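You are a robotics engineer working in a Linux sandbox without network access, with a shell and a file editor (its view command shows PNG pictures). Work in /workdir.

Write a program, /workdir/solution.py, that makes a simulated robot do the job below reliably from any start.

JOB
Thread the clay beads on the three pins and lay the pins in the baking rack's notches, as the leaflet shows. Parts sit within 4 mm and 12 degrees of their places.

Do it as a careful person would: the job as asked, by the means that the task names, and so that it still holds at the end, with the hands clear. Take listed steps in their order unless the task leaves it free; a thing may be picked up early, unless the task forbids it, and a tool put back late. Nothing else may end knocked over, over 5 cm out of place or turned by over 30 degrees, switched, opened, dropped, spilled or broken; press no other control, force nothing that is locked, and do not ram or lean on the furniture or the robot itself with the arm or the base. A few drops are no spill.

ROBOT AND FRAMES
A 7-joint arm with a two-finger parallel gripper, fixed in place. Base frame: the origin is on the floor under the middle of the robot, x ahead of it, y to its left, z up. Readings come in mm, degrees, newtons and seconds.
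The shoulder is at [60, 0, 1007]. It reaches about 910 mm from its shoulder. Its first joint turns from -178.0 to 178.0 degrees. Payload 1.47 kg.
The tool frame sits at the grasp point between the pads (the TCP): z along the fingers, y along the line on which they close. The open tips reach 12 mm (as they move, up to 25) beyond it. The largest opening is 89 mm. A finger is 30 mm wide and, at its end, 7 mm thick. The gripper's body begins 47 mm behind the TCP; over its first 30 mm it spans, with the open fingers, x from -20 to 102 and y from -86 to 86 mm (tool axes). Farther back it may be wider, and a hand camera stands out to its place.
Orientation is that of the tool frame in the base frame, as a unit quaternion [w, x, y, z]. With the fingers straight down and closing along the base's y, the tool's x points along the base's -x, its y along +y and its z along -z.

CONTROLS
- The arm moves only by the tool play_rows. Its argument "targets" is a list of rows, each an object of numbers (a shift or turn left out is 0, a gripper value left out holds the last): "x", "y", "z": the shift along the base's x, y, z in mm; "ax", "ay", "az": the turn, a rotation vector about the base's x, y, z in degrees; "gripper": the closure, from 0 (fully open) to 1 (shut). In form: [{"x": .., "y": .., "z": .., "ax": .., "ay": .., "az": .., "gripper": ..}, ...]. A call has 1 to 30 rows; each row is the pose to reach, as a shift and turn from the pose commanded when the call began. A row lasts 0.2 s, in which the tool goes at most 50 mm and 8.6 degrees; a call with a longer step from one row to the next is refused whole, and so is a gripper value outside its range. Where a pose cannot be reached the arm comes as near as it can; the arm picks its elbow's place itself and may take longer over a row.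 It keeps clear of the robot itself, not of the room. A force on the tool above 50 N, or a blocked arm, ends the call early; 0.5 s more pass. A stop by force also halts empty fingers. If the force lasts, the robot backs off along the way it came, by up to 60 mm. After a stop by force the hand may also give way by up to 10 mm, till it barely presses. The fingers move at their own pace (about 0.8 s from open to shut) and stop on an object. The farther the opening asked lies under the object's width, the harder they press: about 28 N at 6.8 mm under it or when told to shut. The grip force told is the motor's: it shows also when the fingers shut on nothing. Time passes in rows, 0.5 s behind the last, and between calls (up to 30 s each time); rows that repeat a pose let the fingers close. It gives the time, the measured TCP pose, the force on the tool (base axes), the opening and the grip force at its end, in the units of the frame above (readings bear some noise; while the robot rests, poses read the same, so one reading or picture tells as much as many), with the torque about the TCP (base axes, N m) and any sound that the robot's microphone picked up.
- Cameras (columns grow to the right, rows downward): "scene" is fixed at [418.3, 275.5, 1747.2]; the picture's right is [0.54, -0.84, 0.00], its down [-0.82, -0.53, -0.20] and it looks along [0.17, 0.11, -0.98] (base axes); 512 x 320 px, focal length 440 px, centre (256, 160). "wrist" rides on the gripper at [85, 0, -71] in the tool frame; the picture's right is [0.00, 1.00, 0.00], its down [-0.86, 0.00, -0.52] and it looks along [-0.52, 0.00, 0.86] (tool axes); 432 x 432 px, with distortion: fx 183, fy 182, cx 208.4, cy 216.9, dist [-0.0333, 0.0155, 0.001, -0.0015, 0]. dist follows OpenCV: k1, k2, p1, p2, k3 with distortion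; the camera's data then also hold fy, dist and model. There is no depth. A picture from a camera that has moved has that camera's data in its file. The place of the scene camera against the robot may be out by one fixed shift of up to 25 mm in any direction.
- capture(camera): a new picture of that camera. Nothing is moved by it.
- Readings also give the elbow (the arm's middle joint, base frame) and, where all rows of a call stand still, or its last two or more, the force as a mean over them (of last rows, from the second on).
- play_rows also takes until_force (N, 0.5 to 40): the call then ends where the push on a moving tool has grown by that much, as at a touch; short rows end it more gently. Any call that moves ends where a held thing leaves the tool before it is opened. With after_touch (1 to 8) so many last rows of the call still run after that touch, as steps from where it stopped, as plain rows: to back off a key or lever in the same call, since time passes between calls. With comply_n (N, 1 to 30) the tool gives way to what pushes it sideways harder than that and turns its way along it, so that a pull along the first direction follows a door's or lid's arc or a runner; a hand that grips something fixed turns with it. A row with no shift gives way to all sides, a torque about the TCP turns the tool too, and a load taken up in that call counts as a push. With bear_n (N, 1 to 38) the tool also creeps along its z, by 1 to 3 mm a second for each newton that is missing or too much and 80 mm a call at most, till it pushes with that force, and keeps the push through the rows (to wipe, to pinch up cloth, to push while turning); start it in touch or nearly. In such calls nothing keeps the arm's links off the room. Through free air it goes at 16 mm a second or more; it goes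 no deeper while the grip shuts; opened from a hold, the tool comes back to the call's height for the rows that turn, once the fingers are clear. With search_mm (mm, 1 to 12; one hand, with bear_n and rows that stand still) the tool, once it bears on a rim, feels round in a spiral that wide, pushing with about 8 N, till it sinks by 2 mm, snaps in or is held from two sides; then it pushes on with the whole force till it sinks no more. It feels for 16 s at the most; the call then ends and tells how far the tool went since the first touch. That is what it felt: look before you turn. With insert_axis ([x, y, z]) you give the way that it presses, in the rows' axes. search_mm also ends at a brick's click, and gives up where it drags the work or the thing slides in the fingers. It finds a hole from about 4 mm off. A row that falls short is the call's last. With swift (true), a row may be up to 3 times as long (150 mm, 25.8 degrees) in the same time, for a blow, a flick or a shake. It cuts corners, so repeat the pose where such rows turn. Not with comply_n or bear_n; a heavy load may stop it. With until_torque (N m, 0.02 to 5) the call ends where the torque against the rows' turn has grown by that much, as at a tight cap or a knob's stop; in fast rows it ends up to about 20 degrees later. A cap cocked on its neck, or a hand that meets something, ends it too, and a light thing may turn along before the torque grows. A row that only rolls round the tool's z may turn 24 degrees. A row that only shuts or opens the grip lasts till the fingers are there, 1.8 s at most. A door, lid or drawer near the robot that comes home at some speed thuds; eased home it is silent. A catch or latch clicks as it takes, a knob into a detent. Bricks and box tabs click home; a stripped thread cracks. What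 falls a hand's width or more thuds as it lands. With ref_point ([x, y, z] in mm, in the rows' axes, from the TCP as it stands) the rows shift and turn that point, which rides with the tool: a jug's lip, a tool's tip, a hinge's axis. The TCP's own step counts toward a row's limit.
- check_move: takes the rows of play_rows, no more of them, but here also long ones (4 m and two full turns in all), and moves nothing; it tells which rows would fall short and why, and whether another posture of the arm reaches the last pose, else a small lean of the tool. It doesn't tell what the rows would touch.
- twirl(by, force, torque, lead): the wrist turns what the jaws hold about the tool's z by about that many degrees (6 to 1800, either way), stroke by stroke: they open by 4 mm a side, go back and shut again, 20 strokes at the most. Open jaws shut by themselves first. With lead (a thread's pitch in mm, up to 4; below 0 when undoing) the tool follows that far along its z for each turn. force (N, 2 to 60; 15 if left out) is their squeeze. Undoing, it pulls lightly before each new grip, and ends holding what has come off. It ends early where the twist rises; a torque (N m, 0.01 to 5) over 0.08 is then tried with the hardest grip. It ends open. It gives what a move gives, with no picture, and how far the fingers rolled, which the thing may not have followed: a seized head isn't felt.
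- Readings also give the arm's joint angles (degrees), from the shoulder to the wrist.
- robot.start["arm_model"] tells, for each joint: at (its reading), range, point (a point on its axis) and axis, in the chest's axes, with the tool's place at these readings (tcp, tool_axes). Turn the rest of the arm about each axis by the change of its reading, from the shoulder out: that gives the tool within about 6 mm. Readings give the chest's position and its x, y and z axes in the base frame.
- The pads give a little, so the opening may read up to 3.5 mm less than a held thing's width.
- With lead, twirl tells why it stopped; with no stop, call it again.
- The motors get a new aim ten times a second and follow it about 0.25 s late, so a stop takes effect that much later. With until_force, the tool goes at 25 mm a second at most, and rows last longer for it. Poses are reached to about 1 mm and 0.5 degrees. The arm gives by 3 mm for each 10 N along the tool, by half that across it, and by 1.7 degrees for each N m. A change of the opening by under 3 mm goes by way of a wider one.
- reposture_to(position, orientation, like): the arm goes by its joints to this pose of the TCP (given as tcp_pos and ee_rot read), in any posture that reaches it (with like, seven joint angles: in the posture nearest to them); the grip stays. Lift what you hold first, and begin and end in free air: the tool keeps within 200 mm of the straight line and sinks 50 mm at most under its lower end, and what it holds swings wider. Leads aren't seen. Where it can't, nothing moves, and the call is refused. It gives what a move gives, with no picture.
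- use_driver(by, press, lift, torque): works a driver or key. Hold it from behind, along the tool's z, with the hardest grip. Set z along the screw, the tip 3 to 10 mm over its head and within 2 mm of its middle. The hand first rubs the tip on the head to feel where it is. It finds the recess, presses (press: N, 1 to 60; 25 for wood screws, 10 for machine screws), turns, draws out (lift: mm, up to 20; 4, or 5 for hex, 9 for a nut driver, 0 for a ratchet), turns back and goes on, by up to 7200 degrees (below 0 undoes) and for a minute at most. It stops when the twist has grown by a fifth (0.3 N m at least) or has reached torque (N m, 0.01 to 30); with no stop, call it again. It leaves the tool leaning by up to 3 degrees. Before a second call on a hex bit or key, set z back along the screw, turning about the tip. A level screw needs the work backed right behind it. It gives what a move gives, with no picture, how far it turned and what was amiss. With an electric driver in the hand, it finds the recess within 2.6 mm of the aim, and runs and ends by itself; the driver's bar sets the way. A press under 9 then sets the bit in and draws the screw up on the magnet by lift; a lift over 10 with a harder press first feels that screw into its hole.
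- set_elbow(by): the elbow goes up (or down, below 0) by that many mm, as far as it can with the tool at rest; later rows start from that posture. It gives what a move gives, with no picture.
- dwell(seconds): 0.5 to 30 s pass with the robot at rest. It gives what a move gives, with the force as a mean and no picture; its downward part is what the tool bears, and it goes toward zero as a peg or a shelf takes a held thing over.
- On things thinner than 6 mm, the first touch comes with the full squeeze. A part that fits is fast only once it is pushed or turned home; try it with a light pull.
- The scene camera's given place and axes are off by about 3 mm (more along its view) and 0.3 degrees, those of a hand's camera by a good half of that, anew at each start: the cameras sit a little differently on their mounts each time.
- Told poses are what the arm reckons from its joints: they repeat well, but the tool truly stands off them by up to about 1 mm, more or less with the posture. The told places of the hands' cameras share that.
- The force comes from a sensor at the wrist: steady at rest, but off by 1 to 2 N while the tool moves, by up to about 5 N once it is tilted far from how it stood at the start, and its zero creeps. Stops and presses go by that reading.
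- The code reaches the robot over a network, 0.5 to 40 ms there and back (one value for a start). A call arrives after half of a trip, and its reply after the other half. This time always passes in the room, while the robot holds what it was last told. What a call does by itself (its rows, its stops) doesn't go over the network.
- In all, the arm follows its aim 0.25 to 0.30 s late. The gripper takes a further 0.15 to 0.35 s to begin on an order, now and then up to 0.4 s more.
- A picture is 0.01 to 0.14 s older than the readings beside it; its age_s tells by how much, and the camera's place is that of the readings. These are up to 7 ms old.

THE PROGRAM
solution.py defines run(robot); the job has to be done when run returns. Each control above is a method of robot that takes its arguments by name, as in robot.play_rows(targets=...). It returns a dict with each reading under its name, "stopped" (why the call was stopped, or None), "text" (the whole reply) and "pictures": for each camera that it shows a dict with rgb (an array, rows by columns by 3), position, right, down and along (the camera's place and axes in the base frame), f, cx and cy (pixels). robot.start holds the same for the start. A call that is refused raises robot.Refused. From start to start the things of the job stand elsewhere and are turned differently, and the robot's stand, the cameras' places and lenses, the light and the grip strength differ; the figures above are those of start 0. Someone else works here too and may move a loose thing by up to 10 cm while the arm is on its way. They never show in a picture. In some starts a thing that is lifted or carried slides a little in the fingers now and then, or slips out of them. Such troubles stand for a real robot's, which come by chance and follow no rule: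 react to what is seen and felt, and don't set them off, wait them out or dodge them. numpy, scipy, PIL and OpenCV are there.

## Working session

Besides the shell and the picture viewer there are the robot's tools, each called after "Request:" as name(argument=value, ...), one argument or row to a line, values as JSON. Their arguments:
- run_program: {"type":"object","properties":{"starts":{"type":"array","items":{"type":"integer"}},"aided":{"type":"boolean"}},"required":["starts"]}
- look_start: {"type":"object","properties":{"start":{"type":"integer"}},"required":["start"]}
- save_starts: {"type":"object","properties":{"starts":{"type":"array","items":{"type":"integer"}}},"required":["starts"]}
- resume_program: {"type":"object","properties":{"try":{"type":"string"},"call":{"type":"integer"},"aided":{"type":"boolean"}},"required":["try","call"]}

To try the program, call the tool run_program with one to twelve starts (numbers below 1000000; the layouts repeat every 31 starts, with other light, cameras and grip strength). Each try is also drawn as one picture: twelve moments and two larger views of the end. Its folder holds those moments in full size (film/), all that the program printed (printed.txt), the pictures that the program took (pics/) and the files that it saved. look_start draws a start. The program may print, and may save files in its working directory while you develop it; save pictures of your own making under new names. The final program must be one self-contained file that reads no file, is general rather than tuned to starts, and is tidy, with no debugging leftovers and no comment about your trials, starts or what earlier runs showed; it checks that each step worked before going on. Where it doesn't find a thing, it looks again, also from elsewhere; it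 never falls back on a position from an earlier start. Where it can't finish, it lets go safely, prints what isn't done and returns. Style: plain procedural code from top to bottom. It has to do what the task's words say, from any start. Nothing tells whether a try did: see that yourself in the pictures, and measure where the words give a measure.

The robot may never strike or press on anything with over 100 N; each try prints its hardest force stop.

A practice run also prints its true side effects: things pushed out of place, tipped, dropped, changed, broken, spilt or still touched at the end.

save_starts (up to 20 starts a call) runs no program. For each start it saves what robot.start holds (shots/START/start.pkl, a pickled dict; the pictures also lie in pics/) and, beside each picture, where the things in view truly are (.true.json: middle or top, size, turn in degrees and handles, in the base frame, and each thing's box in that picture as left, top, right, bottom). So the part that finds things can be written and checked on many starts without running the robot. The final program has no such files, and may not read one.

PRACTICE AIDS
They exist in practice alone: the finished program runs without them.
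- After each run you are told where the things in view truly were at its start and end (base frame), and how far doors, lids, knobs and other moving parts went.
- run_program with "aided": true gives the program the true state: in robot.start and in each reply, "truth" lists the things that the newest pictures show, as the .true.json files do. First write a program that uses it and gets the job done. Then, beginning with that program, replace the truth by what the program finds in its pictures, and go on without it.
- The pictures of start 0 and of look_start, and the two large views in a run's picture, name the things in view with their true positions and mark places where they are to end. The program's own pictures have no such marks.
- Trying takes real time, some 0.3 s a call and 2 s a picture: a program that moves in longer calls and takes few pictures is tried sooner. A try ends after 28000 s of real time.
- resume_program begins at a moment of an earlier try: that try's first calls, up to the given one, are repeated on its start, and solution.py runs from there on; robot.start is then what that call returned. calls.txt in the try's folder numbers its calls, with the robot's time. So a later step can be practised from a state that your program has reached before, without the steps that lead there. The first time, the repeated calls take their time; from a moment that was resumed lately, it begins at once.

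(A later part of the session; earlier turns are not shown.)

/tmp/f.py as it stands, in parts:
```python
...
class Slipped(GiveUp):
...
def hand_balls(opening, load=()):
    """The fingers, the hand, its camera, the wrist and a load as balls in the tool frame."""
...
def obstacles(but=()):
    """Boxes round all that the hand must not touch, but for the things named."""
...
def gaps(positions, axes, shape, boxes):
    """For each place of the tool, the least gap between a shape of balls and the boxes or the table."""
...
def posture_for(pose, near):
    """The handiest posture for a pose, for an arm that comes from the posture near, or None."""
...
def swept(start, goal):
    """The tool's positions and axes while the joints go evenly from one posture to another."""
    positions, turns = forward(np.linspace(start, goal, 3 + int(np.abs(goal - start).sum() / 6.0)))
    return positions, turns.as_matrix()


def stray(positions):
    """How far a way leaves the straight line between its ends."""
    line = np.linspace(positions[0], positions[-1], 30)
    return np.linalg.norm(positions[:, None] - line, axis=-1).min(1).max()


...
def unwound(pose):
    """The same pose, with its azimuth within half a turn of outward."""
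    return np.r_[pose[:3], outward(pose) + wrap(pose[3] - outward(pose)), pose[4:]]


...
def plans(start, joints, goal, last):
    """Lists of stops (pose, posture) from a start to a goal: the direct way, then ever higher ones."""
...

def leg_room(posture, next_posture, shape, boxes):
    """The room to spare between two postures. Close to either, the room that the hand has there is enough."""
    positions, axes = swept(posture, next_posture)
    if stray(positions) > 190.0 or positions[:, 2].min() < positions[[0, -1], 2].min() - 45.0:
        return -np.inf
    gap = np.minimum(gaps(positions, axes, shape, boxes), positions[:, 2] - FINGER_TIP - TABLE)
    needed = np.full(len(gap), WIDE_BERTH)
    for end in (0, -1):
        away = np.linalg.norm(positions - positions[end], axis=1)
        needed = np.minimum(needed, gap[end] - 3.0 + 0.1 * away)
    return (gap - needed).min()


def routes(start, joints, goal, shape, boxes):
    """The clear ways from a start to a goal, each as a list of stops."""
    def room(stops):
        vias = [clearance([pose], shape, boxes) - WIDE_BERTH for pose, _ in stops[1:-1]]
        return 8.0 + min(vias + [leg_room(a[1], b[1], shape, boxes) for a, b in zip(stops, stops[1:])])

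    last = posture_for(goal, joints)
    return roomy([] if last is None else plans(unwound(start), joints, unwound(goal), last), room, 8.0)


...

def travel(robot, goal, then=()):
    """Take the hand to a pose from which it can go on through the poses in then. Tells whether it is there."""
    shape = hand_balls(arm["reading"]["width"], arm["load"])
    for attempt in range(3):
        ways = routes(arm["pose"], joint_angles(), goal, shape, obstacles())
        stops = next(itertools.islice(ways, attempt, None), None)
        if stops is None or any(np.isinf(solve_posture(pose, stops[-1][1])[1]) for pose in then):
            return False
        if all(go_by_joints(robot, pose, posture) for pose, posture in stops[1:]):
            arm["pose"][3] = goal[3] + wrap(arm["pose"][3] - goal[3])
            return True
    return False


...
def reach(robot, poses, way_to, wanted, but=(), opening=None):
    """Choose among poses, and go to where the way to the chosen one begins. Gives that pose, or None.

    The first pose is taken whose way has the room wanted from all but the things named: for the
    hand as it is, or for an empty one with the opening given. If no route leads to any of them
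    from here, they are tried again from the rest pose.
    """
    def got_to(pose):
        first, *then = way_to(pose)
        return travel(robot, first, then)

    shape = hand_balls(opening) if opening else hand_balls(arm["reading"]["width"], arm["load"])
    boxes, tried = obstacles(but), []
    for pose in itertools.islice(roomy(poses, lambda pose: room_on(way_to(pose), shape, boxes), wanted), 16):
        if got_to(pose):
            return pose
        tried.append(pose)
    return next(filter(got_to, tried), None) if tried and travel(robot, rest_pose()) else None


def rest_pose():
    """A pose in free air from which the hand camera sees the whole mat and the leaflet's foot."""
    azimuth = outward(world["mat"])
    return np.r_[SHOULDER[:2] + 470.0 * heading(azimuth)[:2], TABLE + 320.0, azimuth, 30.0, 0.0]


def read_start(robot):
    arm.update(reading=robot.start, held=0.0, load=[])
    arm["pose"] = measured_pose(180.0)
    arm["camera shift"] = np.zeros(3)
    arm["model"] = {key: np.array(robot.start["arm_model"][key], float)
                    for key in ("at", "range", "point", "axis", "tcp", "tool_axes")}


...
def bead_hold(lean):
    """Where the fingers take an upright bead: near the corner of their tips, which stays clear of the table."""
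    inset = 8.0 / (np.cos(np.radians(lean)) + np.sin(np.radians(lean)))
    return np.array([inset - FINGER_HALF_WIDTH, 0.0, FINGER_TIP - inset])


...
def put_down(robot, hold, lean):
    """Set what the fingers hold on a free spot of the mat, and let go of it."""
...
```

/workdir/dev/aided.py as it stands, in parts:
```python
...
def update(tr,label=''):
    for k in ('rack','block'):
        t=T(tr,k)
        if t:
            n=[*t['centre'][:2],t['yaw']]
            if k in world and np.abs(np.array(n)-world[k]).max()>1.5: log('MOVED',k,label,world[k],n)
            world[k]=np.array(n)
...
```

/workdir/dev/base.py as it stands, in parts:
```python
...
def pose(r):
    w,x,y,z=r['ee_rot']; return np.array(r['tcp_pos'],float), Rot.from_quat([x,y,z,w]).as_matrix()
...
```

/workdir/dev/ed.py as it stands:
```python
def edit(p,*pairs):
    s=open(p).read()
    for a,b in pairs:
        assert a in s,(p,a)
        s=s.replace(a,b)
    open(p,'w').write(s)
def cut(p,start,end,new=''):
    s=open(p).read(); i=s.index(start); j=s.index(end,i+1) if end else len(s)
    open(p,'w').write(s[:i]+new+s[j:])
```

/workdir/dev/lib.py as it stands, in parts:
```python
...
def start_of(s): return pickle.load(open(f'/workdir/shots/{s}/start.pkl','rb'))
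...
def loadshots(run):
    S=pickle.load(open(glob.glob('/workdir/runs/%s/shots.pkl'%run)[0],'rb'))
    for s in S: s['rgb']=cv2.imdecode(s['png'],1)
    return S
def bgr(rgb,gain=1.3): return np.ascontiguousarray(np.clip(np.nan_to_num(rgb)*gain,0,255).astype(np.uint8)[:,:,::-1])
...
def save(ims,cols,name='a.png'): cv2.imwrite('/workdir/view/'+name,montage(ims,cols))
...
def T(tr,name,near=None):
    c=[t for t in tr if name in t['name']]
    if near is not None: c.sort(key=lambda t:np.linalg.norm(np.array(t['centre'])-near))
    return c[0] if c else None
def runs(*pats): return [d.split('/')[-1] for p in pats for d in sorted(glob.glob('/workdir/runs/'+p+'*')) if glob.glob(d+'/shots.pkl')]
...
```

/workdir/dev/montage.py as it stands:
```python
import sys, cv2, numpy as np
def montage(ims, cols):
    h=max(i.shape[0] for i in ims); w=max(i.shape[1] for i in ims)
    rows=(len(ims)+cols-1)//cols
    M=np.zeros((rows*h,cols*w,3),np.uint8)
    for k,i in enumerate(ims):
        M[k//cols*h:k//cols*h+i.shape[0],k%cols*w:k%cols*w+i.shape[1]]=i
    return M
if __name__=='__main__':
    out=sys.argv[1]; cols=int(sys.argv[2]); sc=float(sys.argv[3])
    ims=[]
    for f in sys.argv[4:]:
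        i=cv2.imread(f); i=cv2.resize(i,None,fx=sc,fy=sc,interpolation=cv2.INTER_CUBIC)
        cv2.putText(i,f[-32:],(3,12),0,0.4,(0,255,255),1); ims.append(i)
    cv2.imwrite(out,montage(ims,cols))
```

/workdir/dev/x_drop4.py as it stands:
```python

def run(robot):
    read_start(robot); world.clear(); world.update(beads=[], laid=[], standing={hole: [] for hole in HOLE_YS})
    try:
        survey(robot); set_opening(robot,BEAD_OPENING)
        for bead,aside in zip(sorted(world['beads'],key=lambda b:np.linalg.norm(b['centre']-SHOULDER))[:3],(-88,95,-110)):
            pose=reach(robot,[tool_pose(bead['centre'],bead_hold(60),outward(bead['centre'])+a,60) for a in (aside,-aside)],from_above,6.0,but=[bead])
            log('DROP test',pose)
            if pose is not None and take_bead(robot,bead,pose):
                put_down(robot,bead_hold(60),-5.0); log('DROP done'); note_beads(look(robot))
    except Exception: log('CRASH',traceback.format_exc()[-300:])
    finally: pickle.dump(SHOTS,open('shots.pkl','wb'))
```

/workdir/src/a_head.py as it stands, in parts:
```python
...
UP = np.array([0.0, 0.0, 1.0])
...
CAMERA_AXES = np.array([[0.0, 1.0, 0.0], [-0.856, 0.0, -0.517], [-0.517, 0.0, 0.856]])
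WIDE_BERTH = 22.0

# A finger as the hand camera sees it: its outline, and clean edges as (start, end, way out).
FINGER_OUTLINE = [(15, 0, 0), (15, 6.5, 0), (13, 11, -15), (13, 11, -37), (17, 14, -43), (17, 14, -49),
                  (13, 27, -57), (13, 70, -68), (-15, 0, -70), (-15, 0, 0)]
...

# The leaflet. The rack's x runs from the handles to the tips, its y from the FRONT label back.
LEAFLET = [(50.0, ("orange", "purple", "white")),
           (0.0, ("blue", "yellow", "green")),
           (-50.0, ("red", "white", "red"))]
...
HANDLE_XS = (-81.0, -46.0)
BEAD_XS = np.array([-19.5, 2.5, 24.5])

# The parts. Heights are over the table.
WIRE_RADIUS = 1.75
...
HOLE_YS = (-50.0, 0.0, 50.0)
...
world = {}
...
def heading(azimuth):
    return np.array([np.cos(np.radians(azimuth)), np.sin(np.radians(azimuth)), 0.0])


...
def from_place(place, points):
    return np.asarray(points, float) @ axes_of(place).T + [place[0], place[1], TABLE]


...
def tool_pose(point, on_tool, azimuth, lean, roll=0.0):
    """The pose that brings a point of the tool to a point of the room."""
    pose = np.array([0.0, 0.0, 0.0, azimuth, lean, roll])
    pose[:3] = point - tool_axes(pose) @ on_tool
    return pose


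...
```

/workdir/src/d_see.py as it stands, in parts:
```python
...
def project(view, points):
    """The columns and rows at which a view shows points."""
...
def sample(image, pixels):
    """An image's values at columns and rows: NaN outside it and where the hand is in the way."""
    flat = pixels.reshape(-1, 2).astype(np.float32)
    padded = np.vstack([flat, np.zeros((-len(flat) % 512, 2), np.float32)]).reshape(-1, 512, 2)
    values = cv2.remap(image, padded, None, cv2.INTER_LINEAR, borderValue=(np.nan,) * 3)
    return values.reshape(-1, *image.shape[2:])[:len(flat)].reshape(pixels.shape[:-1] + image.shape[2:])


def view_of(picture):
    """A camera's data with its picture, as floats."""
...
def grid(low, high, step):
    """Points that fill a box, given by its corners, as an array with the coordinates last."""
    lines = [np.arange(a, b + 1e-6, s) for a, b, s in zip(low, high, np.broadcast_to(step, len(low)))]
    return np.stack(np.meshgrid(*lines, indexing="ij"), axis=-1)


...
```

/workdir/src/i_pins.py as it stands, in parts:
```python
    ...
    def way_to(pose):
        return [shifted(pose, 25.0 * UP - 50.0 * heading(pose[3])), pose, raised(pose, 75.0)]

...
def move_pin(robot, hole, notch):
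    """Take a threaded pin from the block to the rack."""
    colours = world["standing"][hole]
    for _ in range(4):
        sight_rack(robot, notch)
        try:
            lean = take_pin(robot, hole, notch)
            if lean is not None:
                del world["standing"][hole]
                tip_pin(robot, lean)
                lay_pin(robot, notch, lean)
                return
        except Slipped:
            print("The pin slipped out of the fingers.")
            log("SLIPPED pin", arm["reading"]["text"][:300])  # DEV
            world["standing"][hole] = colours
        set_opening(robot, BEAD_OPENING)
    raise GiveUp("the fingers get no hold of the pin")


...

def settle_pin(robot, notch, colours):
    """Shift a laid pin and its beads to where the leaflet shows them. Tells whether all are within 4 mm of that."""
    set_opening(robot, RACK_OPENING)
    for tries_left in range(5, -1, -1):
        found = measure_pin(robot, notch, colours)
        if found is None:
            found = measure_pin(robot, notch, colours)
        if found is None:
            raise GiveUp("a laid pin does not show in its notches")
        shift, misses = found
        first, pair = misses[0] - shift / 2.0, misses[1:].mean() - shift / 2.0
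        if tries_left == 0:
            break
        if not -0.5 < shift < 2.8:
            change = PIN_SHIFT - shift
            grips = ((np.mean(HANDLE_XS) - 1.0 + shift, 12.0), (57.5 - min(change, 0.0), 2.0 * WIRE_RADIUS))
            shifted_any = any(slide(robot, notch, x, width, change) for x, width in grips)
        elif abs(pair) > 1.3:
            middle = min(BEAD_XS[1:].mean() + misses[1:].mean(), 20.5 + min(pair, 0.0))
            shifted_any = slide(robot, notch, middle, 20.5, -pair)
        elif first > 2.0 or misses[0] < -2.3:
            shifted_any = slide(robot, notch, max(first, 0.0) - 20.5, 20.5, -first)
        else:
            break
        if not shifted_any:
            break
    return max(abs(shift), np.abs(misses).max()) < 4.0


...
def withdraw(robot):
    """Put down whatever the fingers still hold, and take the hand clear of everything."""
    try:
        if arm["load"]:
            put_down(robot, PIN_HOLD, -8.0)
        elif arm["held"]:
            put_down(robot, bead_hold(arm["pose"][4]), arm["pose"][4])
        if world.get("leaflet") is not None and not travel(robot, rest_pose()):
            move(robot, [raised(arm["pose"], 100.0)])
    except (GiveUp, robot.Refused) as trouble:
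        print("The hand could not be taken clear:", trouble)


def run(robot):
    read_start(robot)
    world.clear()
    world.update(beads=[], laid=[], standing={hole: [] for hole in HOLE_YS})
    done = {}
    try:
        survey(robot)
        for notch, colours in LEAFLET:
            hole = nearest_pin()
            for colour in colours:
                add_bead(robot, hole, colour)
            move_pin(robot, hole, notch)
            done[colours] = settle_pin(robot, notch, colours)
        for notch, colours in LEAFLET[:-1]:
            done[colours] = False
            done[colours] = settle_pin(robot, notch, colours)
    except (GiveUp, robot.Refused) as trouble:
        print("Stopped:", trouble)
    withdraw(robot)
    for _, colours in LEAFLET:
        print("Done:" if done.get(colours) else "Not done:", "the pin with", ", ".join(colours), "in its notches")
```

```bash
cd /workdir && cat > /tmp/t.py <<'E'
exec(open('/workdir/dev/lib.py').read())
S=loadshots('034_start27'); s=S[7]; world.update(s['world']); world['beads']=[b for b in world['beads'] if b['colour']!='yellow']
class R: start=start_of(27)
read_start(R)
shape=hand_balls(20.3); p=np.array([458.3,126.9,817.9,-71.2,60,0]); j=np.array([44.0,54,4,95,126,-79,-26])
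for goal in (rest_pose(),np.array([480.7,-85.1,817.7,-55.2,-18,0])):
    last=posture_for(goal,j); print('goal',goal,last)
    for stops in plans(unwound(p),j,unwound(goal),last):
        o=[]
        for a,b in zip(stops,stops[1:]):
            pos,ax=swept(a[1],b[1]); o.append('stray %.0f sink %.0f gap %.0f'%(stray(pos),pos[[0,-1],2].min()-pos[:,2].min(),gaps(pos,ax,shape,obstacles()).min()))
        print('  ',o)
E
python3 /tmp/t.py; grep -B6 -A3 MISSED runs/036_start41/log.txt runs/036_start43/log.txt | cut -d- -f2- | cut -c1-190
```

```text
goal [ 530.     5.  1060.     0.6   30.     0. ] [  0.6 -22.7   0.  135.6   0.   37.1  -0. ]
   ['stray 213 sink 0 gap -10']
   ['stray 1 sink 0 gap 46', 'stray 204 sink 0 gap 3']
   ['stray 1 sink 0 gap 46', 'stray 204 sink 0 gap 3']
   ['stray 3 sink 0 gap 46', 'stray 200 sink 0 gap 49']
   ['stray 3 sink 0 gap 46', 'stray 200 sink 0 gap 49']
   ['stray 8 sink 0 gap 46', 'stray 205 sink 0 gap 100']
   ['stray 8 sink 0 gap 46', 'stray 205 sink 0 gap 100']
   ['stray 15 sink 0 gap 46', 'stray 212 sink 0 gap 155']
   ['stray 15 sink 0 gap 46', 'stray 212 sink 0 gap 155']
   ['stray 229 sink 0 gap -9', 'stray 1 sink 0 gap 192']
   ['stray 22 sink 0 gap 46', 'stray 225 sink 0 gap 192']
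   ['stray 22 sink 0 gap 46', 'stray 223 sink 0 gap 210', 'stray 1 sink 0 gap 192']
goal [480.7 -85.1 817.7 -55.2 -18.    0. ] [-16.4  15.3  -0.1 122.8  13.4  56.9  29.9]
   ['stray 246 sink 8 gap -24']
   ['stray 259 sink 6 gap -30', 'stray 1 sink 0 gap 58']
   ['stray 1 sink 0 gap 46', 'stray 249 sink 1 gap -12']
   ['stray 1 sink 0 gap 46', 'stray 260 sink 7 gap -8', 'stray 1 sink 0 gap 58']
   ['stray 278 sink 5 gap -23', 'stray 4 sink 0 gap 58']
   ['stray 3 sink 0 gap 46', 'stray 256 sink 0 gap 18']
   ['stray 3 sink 0 gap 46', 'stray 282 sink 4 gap 28', 'stray 4 sink 0 gap 58']
   ['stray 300 sink 4 gap -28', 'stray 9 sink 0 gap 58']
   ['stray 8 sink 0 gap 46', 'stray 268 sink 0 gap 26']
   ['stray 8 sink 0 gap 46', 'stray 306 sink 2 gap 76', 'stray 9 sink 0 gap 58']
   ['stray 323 sink 4 gap -20', 'stray 16 sink 0 gap 58']
   ['stray 15 sink 0 gap 46', 'stray 283 sink 0 gap 31']
   ['stray 15 sink 0 gap 46', 'stray 329 sink 0 gap 76', 'stray 16 sink 0 gap 58']
   ['stray 349 sink 5 gap -20', 'stray 27 sink 0 gap 58']
   ['stray 22 sink 0 gap 46', 'stray 305 sink 0 gap 38']
   ['stray 22 sink 0 gap 46', 'stray 353 sink 0 gap 76', 'stray 27 sink 0 gap 58']
272 reached [672.1, -244.1, 770.3, -21.7, 45.0, 0.0] 45.45
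274 shot 31 fetch_bead<add_bead
274 bead green 1.90 [-1.0, 1.1, -0.0] err [1.6, 0.3, 0.0] tilt 0
275 at [671.0, -243.1, 795.3, -21.7, 45.0, -0.0] [-0.1, 0.1, 0.4, -0.1, -0.1, 0.0] [-21.0, 39.0, -1.0, 118.0, -1.0, -22.0, 1.0] [1.1, -0.2, -0.4] 38.40 
277 at [671.0, -243.1, 770.3, -21.7, 45.0, 0.0] [0.2, 0.1, -0.6, -0.1, -0.1, 0.0] [-21.0, 43.0, -1.0, 117.0, -1.0, -25.0, 1.0] [1.0, -0.2, -0.3] 38.40 
278 grip 0.00 0.00 22.70 [0.9, -0.3, -0.2]
runs/036_start41/log.txt:278 MISSED
280 grip 38.00 38.10 0.10 [1.1, -0.3, -0.2]
281 at [671.0, -243.1, 820.3, -21.7, 45.0, -0.0] [-0.4, 0.3, -0.4, -0.1, -0.2, 0.0] [-21.0, 35.0, -1.0, 119.0, -1.0, -19.0, 1.0] [1.0, -0.3, -0.3] 38.10 
282 shot 32 fetch_bead<add_bead
-
211 reached [522.5, -409.7, 770.3, -41.5, 45.0, 0.0] 45.45
212 shot 27 fetch_bead<add_bead
212 bead blue 1.82 [-0.4, -0.2, -0.0] err [0.3, -0.5, -0.0] tilt 0
214 at [522.1, -409.8, 795.3, -41.5, 45.0, 0.0] [0.0, -0.3, 0.4, -0.1, -0.1, 0.1] [-41.0, 35.0, -1.0, 127.0, -1.0, -27.0, 1.0] [-0.9, 0.3, 1.2] 38.00 
216 at [522.1, -409.8, 770.3, -41.5, 45.0, 0.0] [0.5, -0.3, -0.1, -0.1, -0.1, 0.1] [-41.0, 39.0, -1.0, 126.0, -0.0, -30.0, 1.0] [-1.0, 0.3, 1.3] 38.00 
217 grip 0.00 0.00 23.00 [-1.1, 0.3, 1.5]
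runs/036_start43/log.txt:217 MISSED
218 grip 38.00 38.00 0.20 [-0.9, 0.1, 1.5]
220 at [522.1, -409.8, 820.3, -41.5, 45.0, 0.0] [0.1, 0.1, -0.6, -0.2, -0.2, -0.0] [-41.0, 30.0, -1.0, 128.0, -1.0, -24.0, 1.0] [-1.0, 0.6, 1.1] 38.00 
220 shot 28 fetch_bead<add_bead
```

```bash
cd /workdir && python3 - <<'E'
import sys; sys.path.insert(0,'dev')
from ed import *
edit('src/c_move.py',
('def leg_room(posture, next_posture, shape, boxes):','def leg_room(posture, next_posture, shape, boxes, swing):'),
('if stray(positions) > 190.0 or','if stray(positions) > swing or'),
('def routes(start, joints, goal, shape, boxes):\n    """The clear ways from a start to a goal, each as a list of stops."""',
 'def routes(start, joints, goal, shape, boxes, swing):\n    """The clear ways from a start to a goal, as lists of stops between which the tool swings out so far at most."""'),
('leg_room(a[1], b[1], shape, boxes) for','leg_room(a[1], b[1], shape, boxes, swing) for'),
('def travel(robot, goal, then=()):','def travel(robot, goal, then=(), swing=USUAL_SWING):'),
('goal, shape, obstacles())\n','goal, shape, obstacles(), swing)\n'),
('''If no route leads to any of them
    from here, they are tried again from the rest pose.''','''Only if no route leads to any
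    of them may the tool swing wide on its way.'''),
('''    def got_to(pose):
        first, *then = way_to(pose)
        return travel(robot, first, then)''','''    def got_to(pose, swing):
        first, *then = way_to(pose)
        return travel(robot, first, then, swing)'''),
('        if got_to(pose):\n','        if got_to(pose, USUAL_SWING):\n'),
('    return next(filter(got_to, tried), None) if tried and travel(robot, rest_pose()) else None\n','    return next((pose for pose in tried if got_to(pose, WIDE_SWING)), None)\n'))
edit('src/a_head.py',('WIDE_BERTH = 22.0\n','WIDE_BERTH = 22.0\nUSUAL_SWING = 190.0\nWIDE_SWING = 360.0\n'))
edit('src/i_pins.py',('''        if world.get("leaflet") is not None and not travel(robot, rest_pose()):
''','''        if "leaflet" in world and reach(robot, [rest_pose()], lambda pose: [pose], WIDE_BERTH) is None:
'''))
edit('dev/x_drop4.py',('-5.0','-18.0'),("bead_hold(60),outward","np.array([-7.4,0,21.0]),outward"),("put_down(robot,bead_hold(60)","put_down(robot,np.array([-7.4,0,21.0])"),("tool_pose(bead['centre'],","tool_pose(bead['centre']+UP,"),("(-88,95,-110)","(-88,88,-100)"))
E
dev/mk.sh dev/x_drop4.py; python3 dev/final.py /tmp/f.py
```

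```text
unused top: []
UNDEFINED in laid_beads {'offsets'}
lines 1549 long: []
```

Request:
run_program(
  starts=[27,4,2],
  aided=true,
)

```text
start 27: the program ran to its end; ended at 63 s after 42 calls; force stops 0; side effects: none; picture: runs/037_start27/film.png
truly, at the start (base frame, mm): steel baking rack middle [562.0, 20.0, 763.0], turned 77.0 degrees; baking pin middle [567.0, 142.0, 818.0], turned -78.0 degrees; red clay bead middle [571.0, -118.0, 750.0], turned -11.0 degrees; white clay bead middle [670.0, -94.0, 750.0], turned 36.0 degrees; red clay bead middle [599.0, -182.0, 750.0], turned -175.0 degrees; baking pin middle [616.0, 153.0, 818.0], turned -78.0 degrees; blue clay bead middle [655.0, -207.0, 750.0], turned -58.0 degrees; yellow clay bead middle [449.0, 153.0, 750.0], turned 134.0 degrees; green clay bead middle [710.0, 38.0, 750.0], turned -42.0 degrees; baking pin middle [664.0, 163.0, 818.0], turned -78.0 degrees; orange clay bead middle [714.0, -202.0, 750.0], turned 25.0 degrees; purple clay bead middle [514.0, -180.0, 750.0], turned 171.0 degrees; white clay bead middle [538.0, -297.0, 750.0], turned 8.0 degrees; drilled pin block middle [616.0, 153.0, 754.0], turned -78.0 degrees
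truly, at the end (base frame, mm): steel baking rack middle [562.0, 20.0, 763.0], turned 77.0 degrees; baking pin middle [567.0, 142.0, 818.0], turned -78.0 degrees; red clay bead middle [571.0, -118.0, 750.0], turned -11.0 degrees; white clay bead middle [670.0, -94.0, 750.0], turned 36.0 degrees; baking pin middle [616.0, 153.0, 818.0], turned -78.0 degrees; blue clay bead middle [655.0, -207.0, 750.0], turned -58.0 degrees; yellow clay bead middle [477.0, -73.0, 750.0], turned -160.0 degrees; green clay bead middle [710.0, 38.0, 750.0], turned -42.0 degrees; baking pin middle [664.0, 163.0, 818.0], turned -78.0 degrees; orange clay bead middle [714.0, -202.0, 750.0], turned 25.0 degrees; purple clay bead middle [514.0, -180.0, 750.0], turned 171.0 degrees; white clay bead middle [538.0, -297.0, 750.0], turned 8.0 degrees; drilled pin block middle [616.0, 153.0, 754.0], turned -78.0 degrees; bead leaflet middle [868.0, 14.0, 873.0], turned -89.0 degrees

start 4: the program ran to its end; ended at 118 s after 79 calls; force stops 0; side effects: none; picture: runs/037_start4/film.png
truly, at the start (base frame, mm): steel baking rack middle [632.0, -218.0, 763.0], turned -21.0 degrees; baking pin middle [566.0, 9.0, 818.0], turned -93.0 degrees; red clay bead middle [593.0, -65.0, 750.0], turned 28.0 degrees; white clay bead middle [414.0, -131.0, 750.0], turned -133.0 degrees; red clay bead middle [679.0, -407.0, 750.0], turned 90.0 degrees; baking pin middle [616.0, 6.0, 818.0], turned -93.0 degrees; blue clay bead middle [477.0, -233.0, 750.0], turned 148.0 degrees; yellow clay bead middle [466.0, -99.0, 750.0], turned 144.0 degrees; green clay bead middle [744.0, -237.0, 750.0], turned 73.0 degrees; baking pin middle [666.0, 4.0, 818.0], turned -93.0 degrees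; orange clay bead middle [613.0, -400.0, 750.0], turned 14.0 degrees; purple clay bead middle [558.0, -441.0, 750.0], turned 56.0 degrees; white clay bead middle [461.0, -432.0, 750.0], turned -142.0 degrees; drilled pin block middle [616.0, 6.0, 754.0], turned -93.0 degrees; dark green clay log middle [541.0, 209.0, 760.0], turned -110.0 degrees; medium red clay log middle [625.0, 158.0, 760.0], turned 40.0 degrees
truly, at the end (base frame, mm): steel baking rack middle [632.0, -218.0, 763.0], turned -21.0 degrees; baking pin middle [566.0, 9.0, 818.0], turned -93.0 degrees; red clay bead middle [593.0, -65.0, 750.0], turned 28.0 degrees; white clay bead middle [472.0, -359.0, 750.0], turned 109.0 degrees; red clay bead middle [679.0, -407.0, 750.0], turned 90.0 degrees; baking pin middle [616.0, 6.0, 818.0], turned -93.0 degrees; blue clay bead middle [472.0, -195.0, 750.0], turned 22.0 degrees; yellow clay bead middle [474.0, -318.0, 750.0], turned 53.0 degrees; green clay bead middle [744.0, -237.0, 750.0], turned 73.0 degrees; baking pin middle [666.0, 4.0, 818.0], turned -93.0 degrees; orange clay bead middle [613.0, -400.0, 750.0], turned 14.0 degrees; purple clay bead middle [558.0, -441.0, 750.0], turned 56.0 degrees; white clay bead middle [461.0, -432.0, 750.0], turned -142.0 degrees; drilled pin block middle [616.0, 6.0, 754.0], turned -93.0 degrees; bead leaflet middle [879.0, -210.0, 873.0], turned -90.0 degrees; medium red clay log middle [625.0, 158.0, 760.0], turned 40.0 degrees

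start 2: the program ran to its end; ended at 85 s after 51 calls; force stops 0; side effects: none; picture: runs/037_start2/film.png
truly, at the start (base frame, mm): steel baking rack middle [610.0, 63.0, 763.0], turned -95.0 degrees; baking pin middle [572.0, 165.0, 818.0], turned -90.0 degrees; red clay bead middle [569.0, -53.0, 750.0], turned -141.0 degrees; white clay bead middle [622.0, -66.0, 750.0], turned 169.0 degrees; red clay bead middle [627.0, 236.0, 750.0], turned 107.0 degrees; baking pin middle [622.0, 165.0, 818.0], turned -90.0 degrees; blue clay bead middle [648.0, -24.0, 750.0], turned 136.0 degrees; yellow clay bead middle [421.0, -203.0, 750.0], turned -93.0 degrees; green clay bead middle [555.0, -106.0, 750.0], turned -129.0 degrees; baking pin middle [672.0, 165.0, 818.0], turned -90.0 degrees; orange clay bead middle [471.0, 109.0, 750.0], turned 16.0 degrees; purple clay bead middle [463.0, 8.0, 750.0], turned 173.0 degrees; white clay bead middle [694.0, -210.0, 750.0], turned 2.0 degrees; drilled pin block middle [622.0, 165.0, 754.0], turned -90.0 degrees; dark green clay log middle [541.0, 409.0, 760.0], turned -110.0 degrees; medium red clay log middle [625.0, 358.0, 760.0], turned 40.0 degrees
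truly, at the end (base frame, mm): steel baking rack middle [610.0, 63.0, 763.0], turned -95.0 degrees; baking pin middle [572.0, 165.0, 818.0], turned -90.0 degrees; red clay bead middle [569.0, -53.0, 750.0], turned -141.0 degrees; white clay bead middle [622.0, -66.0, 750.0], turned 169.0 degrees; red clay bead middle [627.0, 236.0, 750.0], turned 107.0 degrees; baking pin middle [622.0, 165.0, 818.0], turned -90.0 degrees; yellow clay bead middle [421.0, -203.0, 750.0], turned -93.0 degrees; green clay bead middle [555.0, -106.0, 750.0], turned -129.0 degrees; baking pin middle [672.0, 165.0, 818.0], turned -90.0 degrees; orange clay bead middle [475.0, -113.0, 750.0], turned 73.0 degrees; purple clay bead middle [477.0, -36.0, 750.0], turned 171.0 degrees; white clay bead middle [694.0, -210.0, 750.0], turned 2.0 degrees; drilled pin block middle [622.0, 165.0, 754.0], turned -90.0 degrees; bead leaflet middle [835.0, 36.0, 873.0], turned -85.0 degrees
```

```bash
cd /workdir && for d in runs/037*; do echo == $d; grep -E "DROP|STAND|PUT|MISSED|NO REACH|BUMP|CRASH|NOT THR|GONE|REFUSED" $d/log.txt | cut -c1-150 | head -24; done
```

```text
== runs/037_start2
32 NO REACH 2
38 DROP test [462.2, 21.6, 767.9, -87.0, 60.0, 0.0]
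43 REFUSED [661.4, -42.2, 829.1, -86.4, 13.1, 38.3] it found no way there; nothing moved
48 REFUSED [472.9, -48.5, 817.7, -94.8, -18.0, 0.0] it found no way there; nothing moved
51 PUT DOWN
60 DROP done
61 NO REACH 0
61 DROP test None
65 DROP test [470.1, 123.4, 767.9, -85.2, 60.0, 0.0]
76 PUT DOWN
84 DROP done
== runs/037_start27
29 NO REACH 1
34 DROP test [442.7, 167.8, 767.9, -66.3, 60.0, 0.0]
39 NO REACH 16
44 REFUSED [732.7, 63.3, 951.7, -39.5, 39.8, 38.6] it found no way there; nothing moved
46 REFUSED [732.7, 63.3, 951.7, -39.5, 39.8, 38.6] it found no way there; nothing moved
48 REFUSED [480.8, -84.1, 817.7, -55.0, -18.0, 0.0] it found no way there; nothing moved
52 PUT DOWN
62 DROP done
63 NO REACH 0
63 DROP test None
63 NO REACH 0
63 DROP test None
== runs/037_start4
38 DROP test [409.0, -144.7, 767.9, 67.7, 60.0, 0.0]
46 REFUSED [637.5, -418.6, 886.8, 21.8, 24.2, -43.0] it found no way there; nothing moved
51 PUT DOWN
60 DROP done
61 NO REACH 1
69 DROP test [462.5, -112.4, 767.9, 74.4, 60.0, 0.0]
74 NO REACH 16
80 REFUSED [670.3, -412.7, 858.7, -0.6, 36.8, -31.6] it found no way there; nothing moved
85 PUT DOWN
94 DROP done
98 DROP test [472.4, -247.5, 767.9, 70.7, 60.0, 0.0]
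103 REFUSED [477.6, -207.7, 817.7, -70.3, -18.0, 0.0] it found no way there; nothing moved
109 PUT DOWN
117 DROP done
```

```bash
cd /workdir && for s in 39 42; do grep -B7 "SLIPPED" runs/036_start$s/log.txt | cut -c1-420 | grep -v -E " leg | shot "; echo; done; grep -E "grip 0.00 [0-9]\.[0-9]+ " -A1 runs/036_start39/log.txt | cut -c1-200
```

```text
150 at [550.6, 131.3, 888.2, -2.3, 39.0, 19.6] [0.3, -0.1, 0.0, -0.2, -0.3, -0.2] [6.0, 4.0, 0.0, 150.0, -31.0, -18.0, 48.0] [-1.6, -0.2, 0.9] 20.30 
152 at [552.3, 1.8, 916.9, 0.2, 75.0, 0.0] [0.5, -0.3, -0.1, 0.1, -0.1, 0.0] [0.0, 24.0, -0.0, 158.0, -0.0, -77.0, 0.0] [-2.6, 0.4, 1.5] 20.30 
152 reached [602.3, 1.9, 891.9, 0.2, 75.0, 0.0] 30.49
155 at [602.3, 1.9, 891.9, 0.2, 75.0, 0.0] [0.4, 0.2, 0.1, -0.0, 0.0, 0.0] [0.0, 33.0, 0.0, 146.0, 0.0, -74.0, 0.0] [-2.5, 0.7, 1.5] 20.30 
156 grip 0.00 3.60 24.80 [-2.4, 0.7, 1.6]
158 at [602.3, 1.9, 966.9, 0.2, 75.0, 0.0] [-0.2, 0.3, 0.1, -0.0, -0.1, 0.0] [0.0, 16.0, 0.0, 151.0, 0.0, -62.0, 0.0] [-2.8, 0.8, 1.2] 0.00 
158 SLIPPED pin time_s: 158.0 | tcp_pos: [602.1, 2.2, 967.0] | ee_rot: [-0.001, 0.794, 0.001, 0.608] | contact_force: [-2.8, 0.8, 1.2] | wrist_torque: [-0.02, 0.07, -0.12] | width: 0.0 | gripper_force: 22.6 | joint angles: [0.3, 16.1, 0.0, 151.0, 0.1, -62.0, 0.0] | elbow: [192.0, 1.1, 1273.9] | joints allow a turn about the tool's z
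--
183 at [550.5, 130.9, 888.1, -2.3, 39.0, 19.6] [-0.0, -0.1, -0.0, -0.1, 0.1, -0.0] [3.0, 4.0, 4.0, 150.0, -28.0, -19.0, 47.0] [-1.2, -0.6, 1.3] 19.90 
185 at [551.8, 1.4, 916.9, 0.2, 75.0, 0.0] [0.0, -0.7, 0.6, -0.0, -0.1, 0.2] [-0.0, 24.0, -0.0, 158.0, -0.0, -77.0, 0.0] [-2.6, 0.9, 1.4] 19.90 
185 reached [601.8, 1.5, 891.9, 0.2, 75.0, 0.0] 30.99
188 at [601.8, 1.5, 891.9, 0.2, 75.0, 0.0] [0.1, -0.6, 0.2, -0.0, 0.0, 0.2] [0.0, 33.0, 0.0, 147.0, -0.0, -74.0, 0.0] [-2.6, 0.8, 1.7] 19.90 
189 grip 0.00 3.60 25.30 [-2.7, 0.8, 1.6]
191 SHORT [601.8, 1.5, 966.9, 0.2, 75.0, -0.0] [-0.3, 0.4, -12.5, -0.0, 0.0, 0.2] [0.0, 19.0, 0.0, 151.0, -0.0, -64.0, 0.0] [-2.2, 0.7, 1.2] 0.00 stopped in row 7: the held thing left the tool; the commande
191 SLIPPED pin time_s: 190.7 | tcp_pos: [601.5, 1.9, 954.4] | ee_rot: [-0.002, 0.793, 0.0, 0.609] | contact_force: [-2.2, 0.7, 1.2] | wrist_torque: [-0.03, 0.11, -0.1] | width: 0.0 | gripper_force: 22.6 | joint angles: [0.1, 18.9, 0.1, 150.6, -0.1, -64.5, 0.2] | elbow: [203.9, 0.1, 1267.0] | joints allow a turn about the tool's z o

326 at [601.7, 126.6, 890.7, -2.6, 40.1, 17.8] [-0.4, 0.8, 0.6, -0.1, 0.1, -0.1] [13.0, 11.0, -8.0, 140.0, -34.0, -16.0, 52.0] [0.3, 0.8, 0.6] 19.80 
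328 at [604.1, 5.0, 916.9, 0.5, 75.0, 0.0] [0.2, 0.0, 0.3, 0.1, -0.3, 0.1] [0.0, 27.0, -0.0, 148.0, -0.0, -70.0, 0.0] [-0.2, 0.6, 1.0] 19.80 
328 reached [654.1, 5.4, 891.9, 0.5, 75.0, 0.0] 32.34
331 at [654.1, 5.4, 891.9, 0.5, 75.0, 0.0] [-0.0, -0.2, 0.3, 0.1, -0.2, 0.1] [0.0, 36.0, -0.0, 137.0, -0.0, -67.0, 0.0] [0.0, 0.5, 0.8] 19.80 
332 grip 0.00 3.40 25.30 [-0.1, 0.8, 0.6]
334 SHORT [654.1, 5.4, 966.9, 0.5, 75.0, 0.0] [-0.0, 0.3, -19.3, 0.1, 0.2, -0.3] [1.0, 26.0, -0.0, 140.0, -0.0, -60.0, -0.0] [1.0, 0.7, 0.8] 0.00 stopped in row 7: the held thing left the tool; the commande
334 SLIPPED pin time_s: 333.8 | tcp_pos: [654.1, 5.7, 947.6] | ee_rot: [-0.001, 0.792, 0.006, 0.61] | contact_force: [1.0, 0.7, 0.8] | wrist_torque: [-0.03, 0.18, -0.14] | width: 0.0 | gripper_force: 22.9 | joint angles: [0.7, 25.6, -0.3, 139.6, -0.1, -60.5, -0.2] | elbow: [233.8, 2.0, 1248.0] | joints allow a turn about the tool's 

156 grip 0.00 3.60 24.80 [-2.4, 0.7, 1.6]
158 at [602.3, 1.9, 966.9, 0.2, 75.0, 0.0] [-0.2, 0.3, 0.1, -0.0, -0.1, 0.0] [0.0, 16.0, 0.0, 151.0, 0.0, -62.0, 0.0] [-2.8, 0.8, 1.2] 0.00 
--
189 grip 0.00 3.60 25.30 [-2.7, 0.8, 1.6]
191 SHORT [601.8, 1.5, 966.9, 0.2, 75.0, -0.0] [-0.3, 0.4, -12.5, -0.0, 0.0, 0.2] [0.0, 19.0, 0.0, 151.0, -0.0, -64.0, 0.0] [-2.2, 0.7, 1.2] 0.00 stopped in row 7: the held thing left the tool; the co
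--
221 grip 0.00 3.60 25.40 [-2.5, 0.8, 1.4]
223 at [602.4, 1.7, 966.9, 0.2, 75.0, 0.0] [-0.3, -0.0, 0.0, 0.1, 0.0, 0.0] [-0.0, 16.0, 0.0, 151.0, -0.0, -62.0, 0.0] [-2.6, 0.6, 1.1] 3.60 
--
390 grip 0.00 3.60 24.80 [-2.2, 0.7, 1.7]
392 at [647.0, 24.0, 966.9, 2.3, 75.0, -0.0] [0.1, -0.2, 0.2, 0.1, 0.2, -0.3] [2.0, 21.0, 0.0, 142.0, 0.0, -58.0, -0.0] [-2.7, 0.6, 1.3] 3.60 
--
580 grip 0.00 3.60 25.10 [-2.7, 0.6, 1.2]
582 at [691.9, 45.5, 966.9, 4.1, 75.0, 0.0] [0.1, 0.1, 0.0, -0.2, -0.0, 0.0] [4.0, 26.0, -0.0, 132.0, 0.0, -53.0, 0.0] [-2.7, 0.7, 0.8] 3.60 
```

```bash
cd /workdir && for f in $(grep -l "SLIPPED pin" runs/0{1,2}*/log.txt runs/036*/log.txt 2>/dev/null); do echo "== $f"; grep -B3 "SLIPPED pin" $f | grep -v -E "SLIPPED|^--" | cut -c1-175 | sed -E 's/\] \[[-0-9., ]+\] \[[-0-9., ]+\] ([0-9.]+) /] \1 /'; done; ls runs | wc -l
```

```text
== runs/019_start22/log.txt
142 at [559.8, 63.0, 891.9, 7.2, 75.0, 0.0] [-0.3, 0.2, 0.6, 0.3, 0.0, -0.1] 19.90 
144 grip 0.00 3.60 24.90 [-0.2, -0.1, 0.1]
146 at [549.9, 61.7, 966.9, 7.2, 75.0, 0.0] [-0.4, -0.0, 0.2, -0.3, 0.0, -0.1] 0.00 
== runs/020_start14/log.txt
336 at [623.6, 46.6, 891.9, 4.7, 75.0, -0.0] [0.5, -0.4, -0.6, 0.1, -0.0, -0.1] 20.40 
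338 grip 0.00 3.70 25.30 [0.6, -0.1, -0.3]
340 SHORT [613.7, 45.7, 966.9, 4.7, 75.0, 0.0] [-0.6, 0.3, -0.3, 0.1, -0.0, -0.1] 0.00 stopped in row 7: the held t
== runs/020_start19/log.txt
160 at [499.3, 70.9, 891.9, -6.2, 75.0, 0.0] [-0.0, -0.2, 0.2, -0.1, -0.1, -0.2] 19.60 
162 grip 0.00 3.60 25.20 [1.0, 0.4, 0.9]
164 SHORT [489.4, 72.0, 966.9, -6.2, 75.0, 0.0] [-1.0, 0.6, -0.8, 0.4, -0.1, -0.1] 0.00 stopped in row 7: the held 
== runs/036_start39/log.txt
155 at [602.3, 1.9, 891.9, 0.2, 75.0, 0.0] [0.4, 0.2, 0.1, -0.0, 0.0, 0.0] 20.30 
156 grip 0.00 3.60 24.80 [-2.4, 0.7, 1.6]
158 at [602.3, 1.9, 966.9, 0.2, 75.0, 0.0] [-0.2, 0.3, 0.1, -0.0, -0.1, 0.0] 0.00 
188 at [601.8, 1.5, 891.9, 0.2, 75.0, 0.0] [0.1, -0.6, 0.2, -0.0, 0.0, 0.2] 19.90 
189 grip 0.00 3.60 25.30 [-2.7, 0.8, 1.6]
191 SHORT [601.8, 1.5, 966.9, 0.2, 75.0, -0.0] [-0.3, 0.4, -12.5, -0.0, 0.0, 0.2] 0.00 stopped in row 7: the held th
== runs/036_start42/log.txt
331 at [654.1, 5.4, 891.9, 0.5, 75.0, 0.0] [-0.0, -0.2, 0.3, 0.1, -0.2, 0.1] 19.80 
332 grip 0.00 3.40 25.30 [-0.1, 0.8, 0.6]
334 SHORT [654.1, 5.4, 966.9, 0.5, 75.0, 0.0] [-0.0, 0.3, -19.3, 0.1, 0.2, -0.3] 0.00 stopped in row 7: the held th
138
```

```bash
cd /workdir && ls view | head -40; cat > /tmp/t.py <<'E'
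exec(open('/workdir/dev/lib.py').read())
best=[]
for r in runs('036'):
    for s in loadshots(r)[:70]:
        L=T(s['truth'],'bead leaflet')
        if L is None: continue
        pl=np.r_[np.array(L['centre'][:2])-96.5*heading(L['yaw']+90)[:2],L['yaw']+90]
        rise=np.array([0.5,0,0.866]); g=grid((0,-210),(310,210),0.5)
        pts=from_place(pl,g[::-1,::-1,0:1]*rise+g[::-1,::-1,1:2]*np.array([0,1,0]))
        v=view_of(s); px=project(v,pts[::20,::20]); ok=np.isfinite(sample(v['rgb'][...,0],px))&(px[...,1]<300)
        best.append((ok.mean()/np.linalg.norm(pts.mean((0,1))-v['position'])**0.7,r,v,pts))
best.sort(key=lambda b:-b[0]); print([(round(b[0],4),b[1]) for b in best[:3]])
save([bgr(sample(b[2]['rgb'],project(b[2],b[3])),1.1) for b in best[:2]],2)
E
python3 /tmp/t.py
```

```text
a.png
b.png
e6.pkl
m1.png
m2.png
m3.pngbash: 10318 Killed                     python3 /tmp/t.py
```

View /workdir/view/a.png

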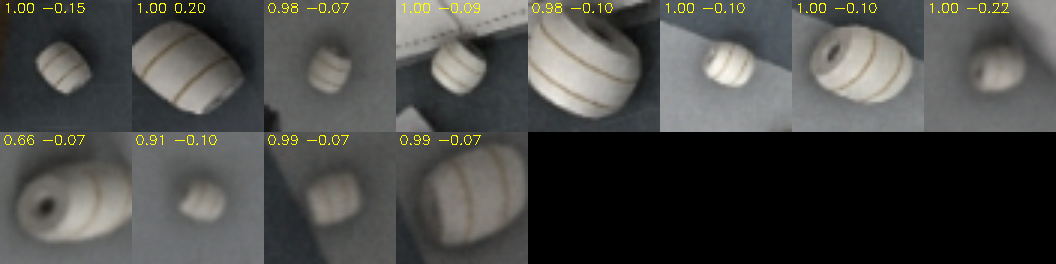

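```bash
cd /workdir && cat > /tmp/t.py <<'E'
exec(open('/workdir/dev/lib.py').read())
best=[]; rise=np.array([0.5,0,0.866])
def P(pl,step):
    g=grid((0,-210),(310,210),step); return from_place(pl,g[::-1,::-1,0:1]*rise+g[::-1,::-1,1:2]*np.array([0,1,0]))
for r in runs('036'):
    top=None
    for s in loadshots(r)[:70]:
        L=T(s['truth'],'bead leaflet')
        if L is None: continue
        pl=np.r_[np.array(L['centre'][:2])-96.5*heading(L['yaw']+90)[:2],L['yaw']+90]
        pts=P(pl,15); v=view_of(s); px=project(v,pts); ok=np.isfinite(sample(v['rgb'][...,0],px))&(px[...,1]<300)
        sc=ok.mean()/np.linalg.norm(pts.mean((0,1))-v['position'])**0.7
        if top is None or sc>top[0]: top=(sc,r,v,pl)
    best.append(top)
best.sort(key=lambda b:-b[0]); print([(round(b[0],4),b[1]) for b in best[:3]])
save([bgr(sample(b[2]['rgb'],project(b[2],P(b[3],0.6))),1.1) for b in best[:2]],2)
E
python3 /tmp/t.py
```

```text
[(np.float64(0.0136), '036_start40'), (np.float64(0.0135), '036_start45'), (np.float64(0.0134), '036_start43')]
```

View /workdir/view/a.png

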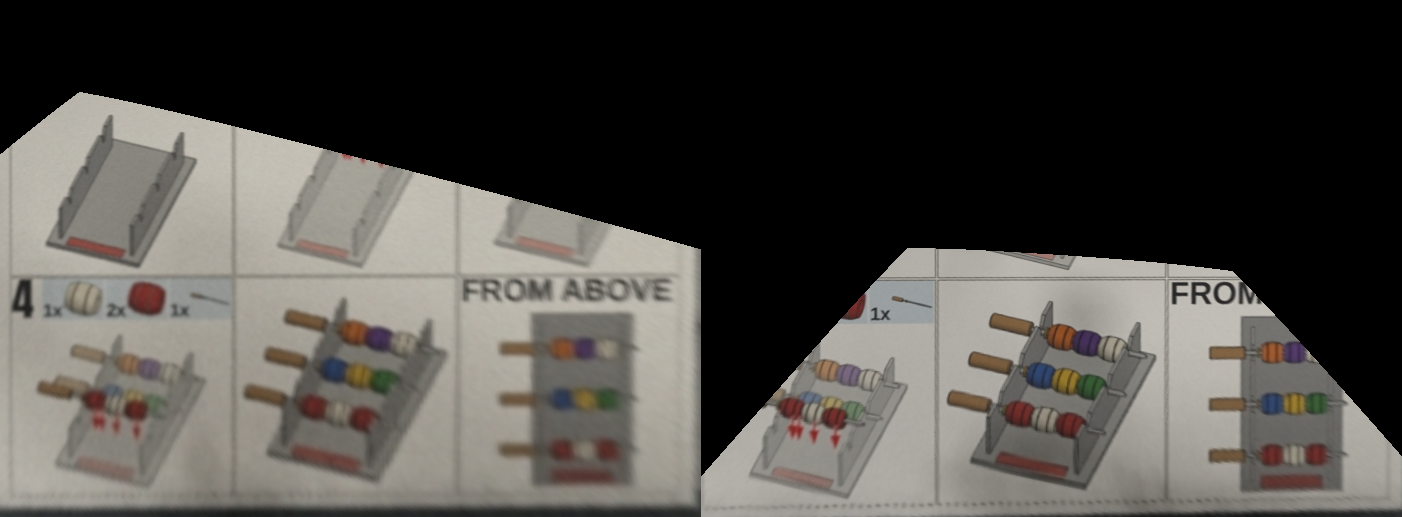

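```bash
cd /workdir && python3 - <<'E'
import sys; sys.path.insert(0,'dev')
from ed import *
edit('src/a_head.py',("# The leaflet. The rack's x runs from the handles to the tips, its y from the FRONT label back.",
"# The leaflet's steps in their order: the y of a pair of notches, and the beads from the handle on.\n# The rack's x runs from the handles to the tips, its y from the FRONT label back."),
("BEAD_XS = np.array([-19.5, 2.5, 24.5])\n","BEAD_XS = np.array([-19.5, 2.5, 24.5])\nTOLERANCE = 4.0\n"))
edit('src/i_pins.py',
('''    colours = world["standing"][hole]
    for _ in range(4):''','''    colours = world["standing"][hole]
    for _ in range(6):'''),
('''    """Shift a laid pin and its beads to where the leaflet shows them. Tells whether all are within 4 mm of that."""
''','''    """Shift a laid pin and its beads to where the leaflet shows them, and note whether all are seen to be there."""
    world["settled"].discard(notch)
'''),
('''    return max(abs(shift), np.abs(misses).max()) < 4.0
''','''    if max(abs(shift), np.abs(misses).max()) < TOLERANCE:
        world["settled"].add(notch)
'''),
('''    world.update(beads=[], laid=[], standing={hole: [] for hole in HOLE_YS})
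    done = {}
''','''    world.update(beads=[], standing={hole: [] for hole in HOLE_YS}, laid=[], settled=set())
'''),
('''            done[colours] = settle_pin(robot, notch, colours)
        for notch, colours in LEAFLET[:-1]:
            done[colours] = False
            done[colours] = settle_pin(robot, notch, colours)
''','''            settle_pin(robot, notch, colours)
        for notch, colours in LEAFLET[:-1]:
            settle_pin(robot, notch, colours)
'''),
('''    for _, colours in LEAFLET:
        print("Done:" if done.get(colours) else "Not done:",''','''    for notch, colours in LEAFLET:
        print("Done:" if notch in world["settled"] else "Not done:",'''))
E
python3 dev/final.py; cp solution.py keep/v2.py; grep -n -i -E "log\(|DEV|truth|pickle|open\(|refusal" solution.py; tail -50 solution.py; cat dev/chk.py
```

```text
unused top: []
UNDEFINED in laid_beads {'offsets'}
lines 1551 long: [1551]
622:        return np.log(view["rgb"].min(-1)) / 0.35
773:        colours = np.log(sample(cv2.blur(view["rgb"], (3, 3)), project(view, points)))
784:    images = [np.log(view["rgb"][..., 0]) for view in views]
900:    light = np.log(view["rgb"].max(-1))
982:    light = np.nan_to_num(sample(np.log(view["rgb"].min(-1)), project(view, skin)))
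1013:    light = sample(np.log(view["rgb"].min(-1)), skin).mean(1)
            shifted_any = slide(robot, notch, middle, 20.5, -pair)
        elif first > 2.0 or misses[0] < -2.3:
            shifted_any = slide(robot, notch, max(first, 0.0) - 20.5, 20.5, -first)
        else:
            break
        if not shifted_any:
            break
    if max(abs(shift), np.abs(misses).max()) < TOLERANCE:
        world["settled"].add(notch)


# ---------------------------------------------------------------- the job

def nearest_pin():
    """The hole of the standing pin that is nearest to the arm, so that no other is in the way."""
    return min(world["standing"], key=lambda y: np.linalg.norm(from_place(world["block"], [0, y, 0]) - SHOULDER))


def withdraw(robot):
    """Put down whatever the fingers still hold, and take the hand clear of everything."""
    try:
        if arm["load"]:
            put_down(robot, PIN_HOLD, -8.0)
        elif arm["held"]:
            put_down(robot, bead_hold(arm["pose"][4]), arm["pose"][4])
        if "leaflet" in world and reach(robot, [rest_pose()], lambda pose: [pose], WIDE_BERTH) is None:
            move(robot, [raised(arm["pose"], 100.0)])
    except (GiveUp, robot.Refused) as trouble:
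        print("The hand could not be taken clear:", trouble)


def run(robot):
    read_start(robot)
    world.clear()
    world.update(beads=[], standing={hole: [] for hole in HOLE_YS}, laid=[], settled=set())
    try:
        survey(robot)
        for notch, colours in LEAFLET:
            hole = nearest_pin()
            for colour in colours:
                add_bead(robot, hole, colour)
            move_pin(robot, hole, notch)
            settle_pin(robot, notch, colours)
        for notch, colours in LEAFLET[:-1]:
            settle_pin(robot, notch, colours)
    except (GiveUp, robot.Refused) as trouble:
        print("Stopped:", trouble)
    withdraw(robot)
    for notch, colours in LEAFLET:
        print("Done:" if notch in world["settled"] else "Not done:", "the pin with", ", ".join(colours), "in its notches")
"""stdin lines: start rackx racky yaw, then x y z of the 12 parts in printed order (pin r w r pin b y g pin o p w)."""
import sys,numpy as np
names='pin red white red pin blue yellow green pin orange purple white'.split()
for line in sys.stdin:
    v=list(map(float,line.split()))
    if not v: continue
    P=np.array(v[4:]).reshape(12,3)-[v[1],v[2],740]; a=np.radians(v[3]); P=P@np.array([[np.cos(a),-np.sin(a),0],[np.sin(a),np.cos(a),0],[0,0,1]])
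    worst=0
    for y,cols in ((50,('orange','purple','white')),(0,('blue','yellow','green')),(-50,('red','white','red'))):
        for n,g in [('pin',(-13,y,34))]+[(c,(x,y,33)) for c,x in zip(cols,(-19.5,2.5,24.5))]:
            worst=max(worst,min(np.linalg.norm(p-g) for m,p in zip(names,P) if m==n))
    print(int(v[0]),'OK' if worst<4 else 'BAD',round(worst,1))
```

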